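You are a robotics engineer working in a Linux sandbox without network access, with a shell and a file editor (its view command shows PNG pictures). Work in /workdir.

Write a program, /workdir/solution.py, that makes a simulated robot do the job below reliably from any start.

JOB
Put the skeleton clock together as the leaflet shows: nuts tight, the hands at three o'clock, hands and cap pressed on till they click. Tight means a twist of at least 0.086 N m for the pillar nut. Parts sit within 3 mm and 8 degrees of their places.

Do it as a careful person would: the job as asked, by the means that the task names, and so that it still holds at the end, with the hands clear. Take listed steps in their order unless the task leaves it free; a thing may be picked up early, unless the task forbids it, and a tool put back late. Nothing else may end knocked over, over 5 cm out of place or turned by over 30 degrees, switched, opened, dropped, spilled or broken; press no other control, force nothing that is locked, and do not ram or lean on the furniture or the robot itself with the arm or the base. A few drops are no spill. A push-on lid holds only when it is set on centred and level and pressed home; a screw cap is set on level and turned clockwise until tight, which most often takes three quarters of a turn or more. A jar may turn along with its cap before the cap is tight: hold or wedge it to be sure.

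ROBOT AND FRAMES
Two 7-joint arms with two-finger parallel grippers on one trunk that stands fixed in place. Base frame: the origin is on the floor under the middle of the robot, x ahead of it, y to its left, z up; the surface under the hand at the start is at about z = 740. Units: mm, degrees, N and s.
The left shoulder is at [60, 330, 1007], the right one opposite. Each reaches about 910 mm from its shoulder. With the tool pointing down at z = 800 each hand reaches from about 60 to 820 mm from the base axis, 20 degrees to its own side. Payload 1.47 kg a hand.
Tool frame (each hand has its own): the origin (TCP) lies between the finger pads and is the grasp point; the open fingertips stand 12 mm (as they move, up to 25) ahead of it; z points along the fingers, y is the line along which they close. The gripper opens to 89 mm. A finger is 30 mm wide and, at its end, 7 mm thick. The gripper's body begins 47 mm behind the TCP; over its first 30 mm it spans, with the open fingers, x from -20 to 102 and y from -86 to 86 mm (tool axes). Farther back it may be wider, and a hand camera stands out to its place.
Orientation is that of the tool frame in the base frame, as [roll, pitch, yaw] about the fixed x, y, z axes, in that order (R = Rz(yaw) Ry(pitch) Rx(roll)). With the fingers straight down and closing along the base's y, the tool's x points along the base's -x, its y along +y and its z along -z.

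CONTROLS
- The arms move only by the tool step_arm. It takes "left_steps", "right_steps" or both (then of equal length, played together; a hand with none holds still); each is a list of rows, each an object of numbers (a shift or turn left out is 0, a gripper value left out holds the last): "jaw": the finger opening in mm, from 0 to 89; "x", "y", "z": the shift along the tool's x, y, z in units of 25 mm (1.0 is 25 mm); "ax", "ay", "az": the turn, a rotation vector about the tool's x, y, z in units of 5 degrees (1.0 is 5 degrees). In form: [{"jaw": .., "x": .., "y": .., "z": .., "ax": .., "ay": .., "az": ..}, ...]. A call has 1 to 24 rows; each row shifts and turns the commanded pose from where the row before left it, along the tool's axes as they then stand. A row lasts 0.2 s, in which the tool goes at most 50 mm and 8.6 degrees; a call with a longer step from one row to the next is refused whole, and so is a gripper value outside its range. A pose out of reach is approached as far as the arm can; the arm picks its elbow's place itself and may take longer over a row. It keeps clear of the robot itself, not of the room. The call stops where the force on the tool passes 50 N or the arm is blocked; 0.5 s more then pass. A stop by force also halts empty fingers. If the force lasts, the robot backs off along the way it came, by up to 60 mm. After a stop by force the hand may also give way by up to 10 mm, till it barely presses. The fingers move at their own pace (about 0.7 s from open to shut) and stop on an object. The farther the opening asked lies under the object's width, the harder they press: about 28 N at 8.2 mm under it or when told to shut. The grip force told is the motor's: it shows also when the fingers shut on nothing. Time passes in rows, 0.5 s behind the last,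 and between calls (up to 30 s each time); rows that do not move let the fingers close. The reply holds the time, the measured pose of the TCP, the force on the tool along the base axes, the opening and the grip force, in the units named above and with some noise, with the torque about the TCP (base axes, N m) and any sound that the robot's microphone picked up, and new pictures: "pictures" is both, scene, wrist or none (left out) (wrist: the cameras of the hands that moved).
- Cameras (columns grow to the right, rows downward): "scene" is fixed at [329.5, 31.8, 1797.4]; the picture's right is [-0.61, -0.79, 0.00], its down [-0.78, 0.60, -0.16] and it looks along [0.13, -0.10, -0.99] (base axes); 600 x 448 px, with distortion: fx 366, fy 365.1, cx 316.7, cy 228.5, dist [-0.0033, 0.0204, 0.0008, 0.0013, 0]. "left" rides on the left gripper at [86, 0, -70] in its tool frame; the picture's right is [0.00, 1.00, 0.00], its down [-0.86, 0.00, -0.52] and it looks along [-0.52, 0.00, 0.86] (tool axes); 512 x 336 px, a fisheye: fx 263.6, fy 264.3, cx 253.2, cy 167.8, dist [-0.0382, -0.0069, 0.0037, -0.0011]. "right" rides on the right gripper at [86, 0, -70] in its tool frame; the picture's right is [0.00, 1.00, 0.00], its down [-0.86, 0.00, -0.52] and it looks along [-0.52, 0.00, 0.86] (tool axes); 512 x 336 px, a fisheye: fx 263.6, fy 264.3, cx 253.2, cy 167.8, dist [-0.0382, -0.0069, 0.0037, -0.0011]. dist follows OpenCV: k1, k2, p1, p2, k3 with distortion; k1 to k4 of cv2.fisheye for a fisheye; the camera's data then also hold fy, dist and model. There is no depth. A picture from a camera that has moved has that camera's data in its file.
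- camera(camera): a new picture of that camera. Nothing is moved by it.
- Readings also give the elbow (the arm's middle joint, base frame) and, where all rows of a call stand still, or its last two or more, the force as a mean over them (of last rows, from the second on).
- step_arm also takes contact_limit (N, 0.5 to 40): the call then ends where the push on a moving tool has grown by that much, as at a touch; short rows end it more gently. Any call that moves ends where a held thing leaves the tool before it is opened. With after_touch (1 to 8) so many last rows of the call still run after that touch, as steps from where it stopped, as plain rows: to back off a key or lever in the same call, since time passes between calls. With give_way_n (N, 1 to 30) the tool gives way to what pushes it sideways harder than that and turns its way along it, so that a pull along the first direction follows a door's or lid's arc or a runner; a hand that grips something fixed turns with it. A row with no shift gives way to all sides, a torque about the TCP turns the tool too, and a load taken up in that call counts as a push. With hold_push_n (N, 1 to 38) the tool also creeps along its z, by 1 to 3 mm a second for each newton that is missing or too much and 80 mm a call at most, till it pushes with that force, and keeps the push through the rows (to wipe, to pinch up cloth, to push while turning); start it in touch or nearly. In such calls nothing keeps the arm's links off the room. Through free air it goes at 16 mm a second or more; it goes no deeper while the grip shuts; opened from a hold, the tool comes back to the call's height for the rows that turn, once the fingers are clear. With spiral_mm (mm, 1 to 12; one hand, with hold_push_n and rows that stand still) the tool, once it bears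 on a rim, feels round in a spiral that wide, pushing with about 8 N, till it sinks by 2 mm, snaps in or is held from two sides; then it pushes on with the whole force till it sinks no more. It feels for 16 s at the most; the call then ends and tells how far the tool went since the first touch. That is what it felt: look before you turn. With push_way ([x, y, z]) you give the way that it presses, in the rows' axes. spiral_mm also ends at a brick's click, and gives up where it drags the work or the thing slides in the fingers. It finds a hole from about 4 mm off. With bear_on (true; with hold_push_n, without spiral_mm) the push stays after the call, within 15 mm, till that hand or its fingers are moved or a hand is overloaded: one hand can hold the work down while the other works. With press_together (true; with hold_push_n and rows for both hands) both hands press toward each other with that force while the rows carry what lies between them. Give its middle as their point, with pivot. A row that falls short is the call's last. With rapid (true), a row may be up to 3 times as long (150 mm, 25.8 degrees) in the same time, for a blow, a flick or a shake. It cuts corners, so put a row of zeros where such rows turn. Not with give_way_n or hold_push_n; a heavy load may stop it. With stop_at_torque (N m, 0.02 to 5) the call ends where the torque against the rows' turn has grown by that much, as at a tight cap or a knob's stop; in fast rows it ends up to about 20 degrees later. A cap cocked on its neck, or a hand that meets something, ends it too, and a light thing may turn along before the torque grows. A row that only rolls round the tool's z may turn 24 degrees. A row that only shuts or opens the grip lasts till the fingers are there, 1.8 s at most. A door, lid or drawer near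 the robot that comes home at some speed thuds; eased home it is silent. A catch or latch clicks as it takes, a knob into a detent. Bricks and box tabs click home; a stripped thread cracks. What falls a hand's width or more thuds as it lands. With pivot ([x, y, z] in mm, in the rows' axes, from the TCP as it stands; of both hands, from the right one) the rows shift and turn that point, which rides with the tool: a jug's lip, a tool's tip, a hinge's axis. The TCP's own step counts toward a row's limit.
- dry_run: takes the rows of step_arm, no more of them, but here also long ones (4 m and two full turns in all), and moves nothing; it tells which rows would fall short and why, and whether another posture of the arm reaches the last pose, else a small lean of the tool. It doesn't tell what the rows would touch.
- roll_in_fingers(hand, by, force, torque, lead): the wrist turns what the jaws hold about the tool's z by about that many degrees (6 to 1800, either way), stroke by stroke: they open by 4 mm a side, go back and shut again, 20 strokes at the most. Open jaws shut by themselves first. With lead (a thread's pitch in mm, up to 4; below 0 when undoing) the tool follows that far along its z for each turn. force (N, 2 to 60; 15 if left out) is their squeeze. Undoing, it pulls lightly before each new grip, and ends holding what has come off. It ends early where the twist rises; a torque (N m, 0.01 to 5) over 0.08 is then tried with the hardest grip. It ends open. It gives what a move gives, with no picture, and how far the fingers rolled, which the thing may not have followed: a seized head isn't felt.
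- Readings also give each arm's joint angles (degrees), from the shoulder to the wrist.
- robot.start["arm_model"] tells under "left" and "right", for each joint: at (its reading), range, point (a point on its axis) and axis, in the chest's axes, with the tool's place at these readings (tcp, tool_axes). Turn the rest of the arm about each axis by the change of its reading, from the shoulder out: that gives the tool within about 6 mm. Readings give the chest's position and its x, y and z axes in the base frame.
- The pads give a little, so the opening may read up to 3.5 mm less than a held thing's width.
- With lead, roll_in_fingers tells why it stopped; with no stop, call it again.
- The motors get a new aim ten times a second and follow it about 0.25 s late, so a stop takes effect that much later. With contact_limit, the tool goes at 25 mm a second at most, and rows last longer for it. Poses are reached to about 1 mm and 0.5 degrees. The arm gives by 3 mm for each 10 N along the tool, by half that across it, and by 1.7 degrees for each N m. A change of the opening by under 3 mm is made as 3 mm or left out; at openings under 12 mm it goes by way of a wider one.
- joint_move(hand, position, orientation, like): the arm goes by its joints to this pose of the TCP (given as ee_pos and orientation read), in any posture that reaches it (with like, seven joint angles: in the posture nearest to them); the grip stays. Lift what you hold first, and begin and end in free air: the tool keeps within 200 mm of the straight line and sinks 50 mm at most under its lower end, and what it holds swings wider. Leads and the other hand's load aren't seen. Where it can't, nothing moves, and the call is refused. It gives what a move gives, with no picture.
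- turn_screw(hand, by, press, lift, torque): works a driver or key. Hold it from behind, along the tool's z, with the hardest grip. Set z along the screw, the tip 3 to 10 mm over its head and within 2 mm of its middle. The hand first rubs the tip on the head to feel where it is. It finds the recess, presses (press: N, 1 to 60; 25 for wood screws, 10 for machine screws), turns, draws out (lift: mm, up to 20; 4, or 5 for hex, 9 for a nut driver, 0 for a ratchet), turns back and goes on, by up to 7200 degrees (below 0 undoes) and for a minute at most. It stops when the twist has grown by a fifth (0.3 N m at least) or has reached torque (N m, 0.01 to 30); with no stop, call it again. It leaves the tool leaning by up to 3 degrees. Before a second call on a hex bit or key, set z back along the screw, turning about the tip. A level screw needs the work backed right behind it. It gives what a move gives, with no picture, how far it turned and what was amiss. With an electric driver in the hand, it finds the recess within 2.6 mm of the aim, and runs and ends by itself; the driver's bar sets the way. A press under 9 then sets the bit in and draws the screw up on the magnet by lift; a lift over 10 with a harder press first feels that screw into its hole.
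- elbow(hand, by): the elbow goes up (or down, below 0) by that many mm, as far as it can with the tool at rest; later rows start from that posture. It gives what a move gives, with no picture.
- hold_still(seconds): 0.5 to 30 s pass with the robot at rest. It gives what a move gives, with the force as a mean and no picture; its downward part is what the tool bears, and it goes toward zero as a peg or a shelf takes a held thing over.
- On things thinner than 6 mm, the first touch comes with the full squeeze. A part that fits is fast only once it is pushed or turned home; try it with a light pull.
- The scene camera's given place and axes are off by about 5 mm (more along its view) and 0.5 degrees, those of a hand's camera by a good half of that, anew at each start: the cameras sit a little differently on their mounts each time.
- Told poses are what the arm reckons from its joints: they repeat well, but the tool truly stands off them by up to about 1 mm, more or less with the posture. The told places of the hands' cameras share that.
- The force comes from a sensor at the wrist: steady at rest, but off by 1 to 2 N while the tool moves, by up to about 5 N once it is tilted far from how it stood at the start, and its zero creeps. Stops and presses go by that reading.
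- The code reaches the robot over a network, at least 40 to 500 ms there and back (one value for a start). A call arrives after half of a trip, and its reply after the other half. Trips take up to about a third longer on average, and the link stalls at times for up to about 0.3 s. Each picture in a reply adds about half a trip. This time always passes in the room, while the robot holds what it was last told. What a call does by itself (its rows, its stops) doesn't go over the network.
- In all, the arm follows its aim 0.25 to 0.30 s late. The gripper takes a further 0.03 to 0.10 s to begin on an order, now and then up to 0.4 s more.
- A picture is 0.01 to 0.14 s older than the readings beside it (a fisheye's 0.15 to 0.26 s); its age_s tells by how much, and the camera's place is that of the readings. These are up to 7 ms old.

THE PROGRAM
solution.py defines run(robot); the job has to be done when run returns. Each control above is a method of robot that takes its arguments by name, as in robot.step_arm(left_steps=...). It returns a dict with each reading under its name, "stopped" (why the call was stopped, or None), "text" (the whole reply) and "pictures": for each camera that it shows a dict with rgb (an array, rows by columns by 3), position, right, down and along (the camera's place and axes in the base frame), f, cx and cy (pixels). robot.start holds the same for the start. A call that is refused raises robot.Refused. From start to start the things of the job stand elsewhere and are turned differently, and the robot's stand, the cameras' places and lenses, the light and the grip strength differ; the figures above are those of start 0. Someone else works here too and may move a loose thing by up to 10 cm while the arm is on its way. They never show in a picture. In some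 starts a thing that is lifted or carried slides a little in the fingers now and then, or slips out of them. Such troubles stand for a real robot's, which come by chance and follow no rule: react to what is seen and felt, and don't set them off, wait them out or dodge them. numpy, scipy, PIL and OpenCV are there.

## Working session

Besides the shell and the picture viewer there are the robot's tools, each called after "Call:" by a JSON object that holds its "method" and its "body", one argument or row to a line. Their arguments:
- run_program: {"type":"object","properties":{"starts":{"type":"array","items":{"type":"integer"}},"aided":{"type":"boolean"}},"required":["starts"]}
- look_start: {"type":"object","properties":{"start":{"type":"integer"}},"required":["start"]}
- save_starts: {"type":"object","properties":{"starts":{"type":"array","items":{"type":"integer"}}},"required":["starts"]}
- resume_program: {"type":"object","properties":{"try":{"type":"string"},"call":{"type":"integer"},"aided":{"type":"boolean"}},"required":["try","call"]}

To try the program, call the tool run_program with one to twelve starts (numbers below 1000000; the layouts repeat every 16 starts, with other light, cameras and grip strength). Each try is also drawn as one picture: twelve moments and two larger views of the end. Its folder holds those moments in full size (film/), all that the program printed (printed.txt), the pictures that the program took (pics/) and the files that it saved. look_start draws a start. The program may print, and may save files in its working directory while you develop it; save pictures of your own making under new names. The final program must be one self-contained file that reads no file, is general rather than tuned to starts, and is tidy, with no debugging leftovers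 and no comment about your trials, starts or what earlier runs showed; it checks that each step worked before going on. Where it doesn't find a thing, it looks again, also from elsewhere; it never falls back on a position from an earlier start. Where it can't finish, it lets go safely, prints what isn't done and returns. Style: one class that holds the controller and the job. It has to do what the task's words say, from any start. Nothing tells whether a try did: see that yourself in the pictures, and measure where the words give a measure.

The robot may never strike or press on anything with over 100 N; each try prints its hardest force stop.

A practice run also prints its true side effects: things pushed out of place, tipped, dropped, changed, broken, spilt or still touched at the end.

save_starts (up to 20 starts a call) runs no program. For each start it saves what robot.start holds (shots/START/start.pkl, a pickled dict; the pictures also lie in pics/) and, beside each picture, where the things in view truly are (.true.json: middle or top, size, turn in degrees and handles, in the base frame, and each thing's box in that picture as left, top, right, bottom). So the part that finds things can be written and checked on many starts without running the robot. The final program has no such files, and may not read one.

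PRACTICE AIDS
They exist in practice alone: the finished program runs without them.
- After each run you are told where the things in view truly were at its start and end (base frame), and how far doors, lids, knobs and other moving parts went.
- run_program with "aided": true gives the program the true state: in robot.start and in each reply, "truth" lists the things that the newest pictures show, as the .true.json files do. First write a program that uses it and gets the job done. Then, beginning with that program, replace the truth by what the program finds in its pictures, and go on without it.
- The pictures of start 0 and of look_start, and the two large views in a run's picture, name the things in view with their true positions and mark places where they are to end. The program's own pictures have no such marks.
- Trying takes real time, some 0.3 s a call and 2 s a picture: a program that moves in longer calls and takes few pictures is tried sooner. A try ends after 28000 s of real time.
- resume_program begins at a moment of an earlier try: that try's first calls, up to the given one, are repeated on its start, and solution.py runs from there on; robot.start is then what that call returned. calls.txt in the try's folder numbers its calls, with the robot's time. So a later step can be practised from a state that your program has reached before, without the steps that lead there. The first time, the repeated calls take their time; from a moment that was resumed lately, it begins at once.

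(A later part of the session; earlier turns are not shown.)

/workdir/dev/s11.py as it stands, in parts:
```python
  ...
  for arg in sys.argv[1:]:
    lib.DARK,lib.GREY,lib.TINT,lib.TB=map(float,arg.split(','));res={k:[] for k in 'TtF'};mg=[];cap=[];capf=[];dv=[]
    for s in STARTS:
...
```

```bash
cd /workdir && sed -i 's/capf=\[\];dv/capf=[0];dv/' dev/s11.py; export OMP_NUM_THREADS=1 OPENBLAS_NUM_THREADS=1; time (python3 dev/s11.py 58,1.9,1.9,.1 25,1.4,1.4,.1 25,1,3,.1 25,.7,4,.6  > /tmp/o1 2>&1 & python3 dev/s11.py 58,1.4,4,.1 12,.8,2,.5 25,1,4.5,.5 58,1.4,7,.5 > /tmp/o2 2>&1; wait); cat /tmp/o1 /tmp/o2
```

```text
58,1.9,1.9,.1 T [0.55 0.69] t [0.38 0.55] F [0.4  0.54] cap [2.9  4.75] [0. 0.] ['6houc -2.2', '10cens -0.4', '10cenc 0.9', '6hous 1.3', '8copc 1.6']
25,1.4,1.4,.1 T [0.54 0.68] t [0.41 0.57] F [0.4  0.54] cap [2.99 4.73] [0. 0.] ['6houc -2.3', '10cens -0.7', '10cenc 0.5', '8copc 0.9', '12copc 1.9']
25,1,3,.1 T [0.54 0.66] t [0.41 0.58] F [0.4  0.54] cap [3.13 4.57] [0. 0.] ['6houc -2.3', '10cens -1.9', '10cenc -0.4', '6hous 1.4', '10pils 1.7']
25,.7,4,.6 T [0.5  0.63] t [0.38 0.56] F [0.39 0.53] cap [2.84 3.9 ] [0. 0.] ['10cens -2.1', '6houc -1.2', '10cenc -0.9', '12copc -0.2', '6hous 1.0']
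58,1.4,4,.1 T [0.55 0.69] t [0.4  0.57] F [0.4  0.54] cap [3.11 4.28] [0. 0.] ['6houc -2.6', '6hous -1.6', '10cens -1.4', '10cenc 0.3', '12copc 2.5']
12,.8,2,.5 T [0.52 0.64] t [0.4  0.57] F [0.38 0.51] cap [2.68 4.62] [0. 0.] ['6houc -2.4', '10cens -1.9', '10cenc -0.2', '13grec 1.4', '8copc 1.5']
25,1,4.5,.5 T [0.54 0.67] t [0.42 0.58] F [0.4  0.55] cap [3.24 4.4 ] [0. 0.] ['10cens -2.0', '6houc -1.9', '10cenc -0.7', '12copc 1.3', '6hous 1.4']
58,1.4,7,.5 T [0.56 0.69] t [0.41 0.58] F [0.41 0.56] cap [3.14 4.76] [0. 0.] ['10cens -2.1', '6houc -1.7', '6hous -1.1', '10cenc -0.1', '12copc 1.7']
real	1m5.075s
user	2m8.351s
sys	0m0.583s
```

```bash
cd /workdir && wc -l src/* dev/*.py && cat src/a_geom.py src/b_arm.py
```

```text
    67 src/a_geom.py
   113 src/b_arm.py
   123 src/c_shapes.py
    85 src/d_kit.py
   142 src/e_vision.py
   190 src/f_search.py
   121 dev/base.py
    19 dev/e1.py
    21 dev/e2.py
    35 dev/e3.py
    30 dev/e4.py
    10 dev/e5.py
    57 dev/lib.py
    21 dev/m_clock.py
    47 dev/m_parts.py
   128 dev/meas.py
    13 dev/mont.py
    26 dev/s1.py
     8 dev/s10.py
    34 dev/s11.py
    27 dev/s2.py
    23 dev/s3.py
     8 dev/s4.py
    24 dev/s5.py
    17 dev/s5b.py
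    11 dev/s6.py
    26 dev/s7.py
    15 dev/s8.py
    12 dev/s9.py
    16 dev/t1.py
    16 dev/t2.py
    10 dev/t3.py
    14 dev/t4.py
    11 dev/t5.py
    23 dev/vis0.py
   154 dev/x1.py
    14 dev/x2.py
    29 dev/x3.py
    11 dev/x4.py
  1751 total
import math
from types import SimpleNamespace as Record

import cv2
import numpy as np
from scipy.spatial.transform import Rotation

X, Y, Z = np.eye(3)


# ---------------------------------------------------------------- frames (4 x 4, mm)

def frame(at=(0, 0, 0), axes=np.eye(3)):
    pose = np.eye(4)
    pose[:3, :3], pose[:3, 3] = axes, at
    return pose


def shift(x=0., y=0., z=0.):
    return frame((x, y, z))


def turn(axis, degrees):
    return frame(axes=cv2.Rodrigues(np.asarray(axis, float) * math.radians(degrees))[0])


def inverse(pose):
    return frame(-pose[:3, 3] @ pose[:3, :3], pose[:3, :3].T)


def carry(pose, points):
    return np.asarray(points, float) @ pose[:3, :3].T + pose[:3, 3]


def rotvec(axes):
    return Rotation.from_matrix(axes).as_rotvec()


def nudged(pose, twist):
    """The pose shifted, and turned about its own origin, along the outer axes."""
    return frame(pose[:3, 3] + twist[:3], cv2.Rodrigues(np.array(twist[3:], float))[0] @ pose[:3, :3])


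def gap(one, other):
    """Distance in mm and angle in degrees between two poses."""
    cosine = (np.trace(one[:3, :3].T @ other[:3, :3]) - 1) / 2
    return np.linalg.norm(one[:3, 3] - other[:3, 3]), math.degrees(math.acos(np.clip(cosine, -1, 1)))


def unit(vector):
    return vector / (np.linalg.norm(vector, axis=-1, keepdims=True) + 1e-12)


def heading(vector):
    return math.degrees(math.atan2(vector[1], vector[0]))


def tilt_of(pose):
    return math.degrees(math.acos(np.clip(pose[2, 2], -1, 1)))


def wrap(degrees):
    return (degrees + 180) % 360 - 180


def polar(radius, degrees):
    return radius * math.cos(math.radians(degrees)), radius * math.sin(math.radians(degrees))


# ---------------------------------------------------------------- arms and hands

SIDE = {'left': 1, 'right': -1}
SHOULDER = {hand: np.array([60., 330. * side, 1007.]) for hand, side in SIDE.items()}
ARM_LENGTH, WRIST_BACK, WRIST_ASIDE = 649., 247., 76.
HOME_JOINTS = [0., -45., 0., 148., 0., 77., 0.]
ROLL_LIMIT = 150.
CAMERA_AT, CAMERA_PITCH = np.array([86., 0., -70.]), 31.2
PAD_END = 24.4
WIDE_OPEN = 89.

# Boxes round the hand's rigid body in the tool frame: low corner, high corner.
HAND_BODY = np.array([[[-26, -52, -75], [38, 52, -47]],        # palm
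                      [[-62, -52, -150], [40, 52, -75]],       # drive
                      [[70, -19, -104], [113, 19, -57]],       # camera
                      [[35, -12, -132], [85, 12, -90]],        # its bracket
                      [[-46, -46, -205], [46, 46, -150]],      # flange
                      [[-62, -62, -300], [62, 62, -205]]], float)


def downward(at, yaw, lean=(0., 0., 0.)):
    """A tool pose: fingers down, camera toward the heading `yaw`, then leant by a rotation vector."""
    cos, sin = polar(1, yaw)
    return nudged(frame(at, [[cos, sin, 0], [sin, -cos, 0], [0, 0, -1]]), np.r_[0, 0, 0, lean])


def bearing(hand, tool):
    return heading(tool[:3, 3] - WRIST_BACK * tool[:3, 2] - SHOULDER[hand])


def coordinates(hand, tool):
    """Place, lean and yaw of a tool pose, the yaw counted so that it never wraps within the wrist's range."""
    lean = unit(np.cross(-Z, tool[:3, 2])) * math.acos(np.clip(-tool[2, 2], -1, 1))
    yaw, ahead = heading(nudged(tool, np.r_[0, 0, 0, -lean])[:, 0]), bearing(hand, tool)
    return np.r_[tool[:3, 3], lean, ahead + wrap(yaw - ahead)]


def roll_of(hand, tool):
    return coordinates(hand, tool)[6] - bearing(hand, tool)


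def spare_reach(hand, tool):
    """By how many mm the arm could stretch further at this pose."""
    back = SHOULDER[hand] - tool[:3, 3] + WRIST_BACK * tool[:3, 2]
    along = back @ tool[:3, 2]
    across = math.sqrt(max(back @ back - along ** 2, 0))
    stretch = math.hypot(along, across - WRIST_ASIDE)
    return min(ARM_LENGTH - stretch, stretch - 150)


def reachable(hand, tool, spare=6.):
    return spare_reach(hand, tool) > spare and abs(roll_of(hand, tool)) < ROLL_LIMIT


def drawn_in(hand, tool):
    """The pose, brought level toward the shoulder until it is in reach."""
    inward = unit((SHOULDER[hand] - tool[:3, 3]) * (1, 1, 0))
    for _ in range(40):
        if spare_reach(hand, tool) > 10:
            break
        tool = shift(*5 * inward) @ tool
    return tool


def between(hand, start, goal, step=45., swing=8.):
    """Poses from start (left out) to goal, at most `step` mm and `swing` degrees apart."""
    first, last = coordinates(hand, start), coordinates(hand, goal)
    change = last - first
    angle = math.hypot(math.degrees(np.linalg.norm(change[3:6])), change[6])
    count = max(1, math.ceil(np.linalg.norm(change[:3]) / step), math.ceil(angle / swing))
    return [downward(c[:3], c[6], c[3:6]) for c in first + np.outer(np.arange(1, count + 1) / count, change)]


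def rows_through(start, poses):
    rows = []
    for pose in poses:
        step = inverse(start) @ pose
        values = np.r_[step[:3, 3] / 25, np.degrees(rotvec(step[:3, :3])) / 5]
        rows.append(dict(zip(('x', 'y', 'z', 'ax', 'ay', 'az'), values.tolist())))
        start = pose
    return rows


def hand_boxes(jaw):
    """Boxes round the fingers at this opening, then those round the hand's body."""
    tip, pad = min(math.sqrt(55 ** 2 - (jaw / 2 - 9) ** 2) - 30.6, PAD_END), jaw / 2
    finger = np.array([[[-15.5, pad, tip - 13], [15.5, pad + 7.5, tip]],
                       [[-16, pad, tip - 38], [16, pad + 12, tip - 13]],
                       [[-20, pad - 1, tip - 55], [20, pad + 20, tip - 38]],
                       [[-20, 7, -50], [20, pad + 36, tip - 46]]])
    return np.concatenate([finger, np.sort(finger * (1, -1, 1), axis=1), HAND_BODY])


def corners(boxes):
    return np.stack([np.c_[boxes[:, i, 0], boxes[:, j, 1], boxes[:, k, 2]]
                     for i in (0, 1) for j in (0, 1) for k in (0, 1)], 1).reshape(-1, 3)


def box_distance(boxes, points):
    """Least distance from the points to the boxes; below zero if one lies inside."""
    if not len(points):
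        return np.inf
    excess = np.abs(points[:, None] - boxes.mean(1)) - (boxes[:, 1] - boxes[:, 0]) / 2
    return (np.linalg.norm(np.maximum(excess, 0), axis=2) + np.minimum(excess.max(2), 0)).min()


def behind_boxes(boxes, points, eye):
    """Which points are hidden from the eye by one of the boxes."""
    times = (boxes[None] - points[:, None, None]) / (eye - points + 1e-9)[:, None, None]
    enter, leave = times.min(2).max(2), times.max(2).min(2)
    return ((enter < leave) & (leave > .005) & (enter < 1)).any(1)
```

```bash
cd /workdir && cat src/c_shapes.py src/d_kit.py
```

```text
# ---------------------------------------------------------------- shapes

def disc(radius, low, high, at=(0, 0), hole=0., edges='top foot side'):
    """An upright cylinder or ring; `edges` names those that show in pictures."""
    return Record(start=at, end=at, radii=(radius, radius), low=low, high=high, hole=hole, edges=edges)


def bar(start, end, radius, low, high, end_radius=None, edges='top foot'):
    """A flat bar with upright flanks and square ends, `radius` being half its width."""
    return Record(start=start, end=end, radii=(radius, end_radius or radius), low=low, high=high, hole=0.,
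                  edges=edges)


def ring_of(radius, spacing):
    """Evenly spread directions round a circle, and the arc that each stands for."""
    count = max(8, round(2 * math.pi * radius / spacing))
    angles = (np.arange(count) + .5) * 2 * math.pi / count
    return np.c_[np.cos(angles), np.sin(angles), np.zeros(count)], 2 * math.pi * radius / count


def spread(low, high, spacing):
    count = max(1, round((high - low) / spacing))
    return low + (np.arange(count) + .5) * (high - low) / count, (high - low) / count


def flanks(solid, spacing):
    """The solid's ground plan as pieces: points, outward normals, length per point, whether it is the hole."""
    start, end = np.r_[solid.start, 0.], np.r_[solid.end, 0.]
    if np.array_equal(start, end):
        for radius, sign in ((solid.radii[0], 1), (solid.hole, -1)):
            if radius:
                outward, each = ring_of(radius, spacing)
                yield start + radius * outward, sign * outward, each, sign < 0
        return
    near, far = np.outer(solid.radii, np.cross(Z, unit(end - start)))
    ring = [start - near, end - far, end + far, start + near]
    for first, last in zip(ring, ring[1:] + ring[:1]):
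        along, each = spread(0, np.linalg.norm(last - first), spacing)
        way = unit(last - first)
        yield first + np.outer(along, way), np.tile(np.cross(way, Z), (len(along), 1)), each, False


def shape_of(solids, spacing=2.5, tumbles=True):
    """Samples a union of solids: `rims` and `sides` for finding it in pictures, `cloud` for keeping clear.

    A shape that tumbles also gets the rims that show only from the side or from below."""
    shape = Record(**{key: np.array([getattr(solid, key) for solid in solids], float)
                      for key in ('start', 'end', 'radii', 'low', 'high', 'hole')})
    shape.axis, shape.length = unit(shape.end - shape.start), np.linalg.norm(shape.end - shape.start, axis=1)
    rims, sides, cloud = [], [np.zeros((0, 5))], []
    for solid in solids:
        for points, normals, each, inner in flanks(solid, spacing):
            for name, height, up in (('top', solid.high, 1), ('foot', solid.low, -1)):
                plain = name in solid.edges or (inner and up > 0)
                if plain or (tumbles and solid.edges):
                    rims.append(np.c_[points + height * Z, normals, np.tile((up, each, plain), (len(points), 1))])
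        if 'side' in solid.edges and solid.high - solid.low > 4:
            heights, each = spread(solid.low, solid.high, spacing)
            sides.append([(*solid.start, height, solid.radii[0], each) for height in heights])
        heights = np.linspace(solid.low, solid.high, 2 + int((solid.high - solid.low) / 9))
        cloud += [points + height * Z for points, *_ in flanks(solid, 4) for height in heights]
    rims, cloud = np.vstack(rims), np.vstack(cloud)
    beside = rims[:, :3] + .4 * rims[:, 3:6] - .3 * rims[:, 6:7] * Z
    above = rims[:, :3] + .4 * rims[:, 6:7] * Z + .1 * rims[:, 3:6]
    shape.rims = rims[(distance_to(shape, beside) > 0) & (distance_to(shape, above) > 0)]
    shape.sides, shape.cloud = np.vstack(sides), cloud
    shape.middle = (cloud.min(0) + cloud.max(0)) / 2
    shape.extent = np.linalg.norm(cloud - shape.middle, axis=1).max()
    return shape


def off_wall(shape, points):
    """Per point and solid: how far the point lies, in plan, outside the solid's outer wall."""
    offset = points - shape.start
    along = (offset * shape.axis).sum(-1)
    across = np.linalg.norm(offset - along[..., None] * shape.axis, axis=-1)
    share = np.clip(along / (shape.length + 1e-9), 0, 1)
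    across -= shape.radii[:, 0] + share * (shape.radii[:, 1] - shape.radii[:, 0])
    return np.where(shape.length > 0, np.maximum(across, np.maximum(-along, along - shape.length)), across)


def off_plan(shape, points):
    plan = points[:, None, :2]
    in_hole = np.where(shape.hole > 0, shape.hole - np.linalg.norm(plan - shape.start, axis=-1), -np.inf)
    return np.maximum(off_wall(shape, plan), in_hole)


def distance_to(shape, points):
    """Distance from each point to the shape; below zero inside."""
    plan, level = off_plan(shape, points), np.maximum(shape.low - points[:, 2:], points[:, 2:] - shape.high)
    return (np.hypot(np.maximum(plan, 0), np.maximum(level, 0)) + np.minimum(np.maximum(plan, level), 0)).min(1)


def behind_shape(shape, points, eye, margin=-.25):
    """Which points the shape, grown by the margin, hides from the eye (all in the shape's frame)."""
    ray = eye - points + 1e-9
    times = [(height - points[:, 2:]) / ray[:, 2:] for height in (shape.low - margin, shape.high + margin)]
    enter, leave = np.maximum(np.minimum(*times), 0), np.minimum(np.maximum(*times), 1)
    origin, way = points[:, None, :2], ray[:, None, :2]
    nearest = (((shape.start + shape.end) / 2 - origin) * way).sum(-1) / (way * way).sum(-1)
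    outside = off_wall(shape, origin + way * np.clip(nearest, enter, leave)[..., None])
    farthest = np.maximum(*(np.linalg.norm(origin + way * time[..., None] - shape.start, axis=-1)
                            for time in (enter, leave)))
    return ((enter < leave) & (outside < margin) & (farthest > shape.hole - margin)).any(1)


def outline(shape, eyes):
    """The shape's edges from each of the eyes (in its frame): points, tangents, and lengths that are 0 if hidden."""
    rims, sides, eyes = shape.rims, shape.sides, eyes[:, None]
    sight = eyes - rims[:, :3]
    flank, face = (sight * rims[:, 3:6]).sum(2) > 0, sight[..., 2] * rims[:, 6] > 0
    facing = (flank | face) & ((rims[:, 8] > 0) | (unit(sight)[..., 2] < .5))
    sight = (eyes - sides[:, :3]) * (1, 1, 0)
    cosine = np.minimum(sides[:, 3:4] / (np.linalg.norm(sight, axis=2, keepdims=True) + 1e-9), 1)
    toward, across = cosine * unit(sight), np.sqrt(1 - cosine ** 2) * unit(sight)[..., [1, 0, 2]] * (-1, 1, 0)
    points = np.hstack([rims[:, :3] + 0 * eyes] + [sides[:, :3] + sides[:, 3:4] * (toward + s * across) for s in (1, -1)])
    tangents = np.vstack([np.cross(Z, rims[:, 3:6]), np.tile(Z, (2 * len(sides), 1))])
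    lengths = np.hstack([rims[:, 7] * facing] + [sides[:, 4] * (cosine[..., 0] < 1)] * 2)
    shown = lengths > 0
    lengths[shown] *= ~behind_shape(shape, points[shown], np.broadcast_to(eyes, points.shape)[shown])
    return points, tangents, lengths


# ---------------------------------------------------------------- the kit
# Clock frame: origin on the table under the centre pin, x to three o'clock, y to twelve, z up.
# A part's frame lies at the foot of its bore and is parallel to the clock's once the part is fitted.

TABLE = 740.
BORE = 2.1
PINS = {'barrel': (0, -36.4), 'copper': (31.35, 12.1), 'escape': (17.1, 37.55), 'anchor': (-13.15, 40.4)}
PILLARS = [(0, 66.6), (56.5, -28.2), (-56.5, -28.2)]
DIAL_POSTS = [polar(72.6, angle) for angle in (15, -75, 165)]
PLATE_PIN = (-24.4, -12.3)
FLOOR, PIN_TOP, STUD_TOP, POST_TOP, CENTRE_TOP = 19.1, 59.8, 73., 88., 115.


def clock_back():
    solids = [bar(polar(-92.4, angle), polar(92.4, angle), 38.3, 0, 14.8, edges='top') for angle in range(0, 180, 45)]
    solids += [disc(82.4, 14.8, FLOOR - 1, edges='top')]
    solids += [disc(2.1, FLOOR, PIN_TOP - 1, at, edges='side') for at in PINS.values()]
    solids += [disc(2.3, FLOOR, CENTRE_TOP - 1, edges='side')]
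    for at in PILLARS:
        solids += [disc(5.5, FLOOR, 59.4, at, edges='top side'), disc(2.6, 60, STUD_TOP, at, edges='side')]
    for at in DIAL_POSTS:
        solids += [disc(5, FLOOR, 79.4, at, edges='top side'), disc(1.9, 80, POST_TOP, at, edges='side')]
    return shape_of(solids, 4, False)


def tube(low, high, radius=6.):
    return disc(radius, low, high, hole=BORE, edges='top side')


def wheel(radius, inner, top, *pinion, height=39.):
    return shape_of([tube(0, height), disc(radius, top - 2, top, hole=inner, edges='top'), *pinion])


def pointer(direction, length, spade_at, spade):
    return shape_of([disc(6.7, 0, 8.6, hole=BORE),
                     bar((0, 0), polar(length, direction), 1.9, 0, 1.5, end_radius=.75, edges='top'),
                     disc(spade, 0, 1.5, polar(spade_at, direction), edges='top')])


def front_plate():
    solids = [disc(11.3, 0, 3.9, hole=BORE, edges='top'), disc(2.1, 3.9, 16.5, PLATE_PIN, edges='side')]
    for at in PILLARS:
        solids += [bar(np.multiply(at, .16), np.multiply(at, .84), 7.65, 0, 3.9, edges='top'),
                   disc(11, 0, 3.9, at, hole=BORE, edges='top')]
    for name, at in PINS.items():
        root = (0, at[1]) if name in ('escape', 'anchor') else np.multiply(at, .3)
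        solids += [bar(root, at, 7.6, 0, 3.9, edges='top'), disc(7.6, 0, 3.9, at, edges='top')]
    return shape_of(solids, 3, False)


def peg_board():
    pegs = [(53, 0)] + [(x, side * y) for x, y in ((103, 48.5), (38, 57.5), (-18.5, 36)) for side in (1, -1)]
    return shape_of([bar((-133, 0), (133, 0), 80.15, 0, 8, edges='top')]
                    + [disc(2.1, 8, 19, at, edges='top side') for at in pegs], 6, False)


def rack():
    rails = [bar((-155, y), (155, y), 5, 0, 12, edges='top') for y in (36, -36)]
    return shape_of(rails + [bar((x, -31), (x, 31), 7, 0, 12, edges='top') for x in (143, 89, -88)], 6, False)


CLOCK, PEG_BOARD, RACK = clock_back(), peg_board(), rack()
LEAFLET = shape_of([bar((0, 0), (305, 0), 215, -3, 0, edges='top')], 8, False)
LEAFLET_SLOPE = 61.
SHAPES = {
    'spring barrel': shape_of([tube(13, 39), disc(21.3, 3, 13, edges='top side'), disc(26.6, 0, 3, edges='top')]),
    'great wheel': wheel(24, 20.3, 17.9, disc(8.4, 0, 5, hole=BORE, edges='side')),
    'copper wheel': wheel(20, 16.3, 23, disc(7.4, 14.5, 21, hole=BORE, edges='side')),
    'escape wheel': wheel(15.6, 11.7, 27.9, disc(7.2, 19, 26, hole=BORE, edges='side')),
    'blued anchor': shape_of([disc(6, 0, 39, hole=BORE), disc(7.5, 26.2, 28.4, hole=5.9, edges='top')]
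                             + [bar((3, 3.7 * s), (12.6, 15.4 * s), 2.4, 26.2, 28.4, edges='top') for s in (1, -1)]),
    'front plate': front_plate(),
    'pillar nut': shape_of([disc(10, 0, 11, hole=BORE)]),
    'small wheel': shape_of([tube(1.5, 13.5), disc(15.7, 0, 1.5, edges='top')]),
    'hour wheel': wheel(19, 15, 6, height=24.8),
    'enamel dial': shape_of([disc(85.5, 0, 8.2, hole=54.6, edges='top')]
                            + [disc(1.9, 8, 8.7, at, edges='top') for at in DIAL_POSTS], 5, False),
    'hour hand': pointer(0, 48, 34.2, 5.2),
    'minute hand': pointer(90, 74.5, 52, 3.9),
    'centre cap': shape_of([disc(6.7, 0, 8, edges='foot side'), disc(5.6, 8, 12.1, edges='top side')], 2),
}
HANDS = {'hour hand': 0, 'minute hand': 90}          # where each points at three o'clock
KEYED = ('blued anchor', 'front plate', 'enamel dial', *HANDS)
```

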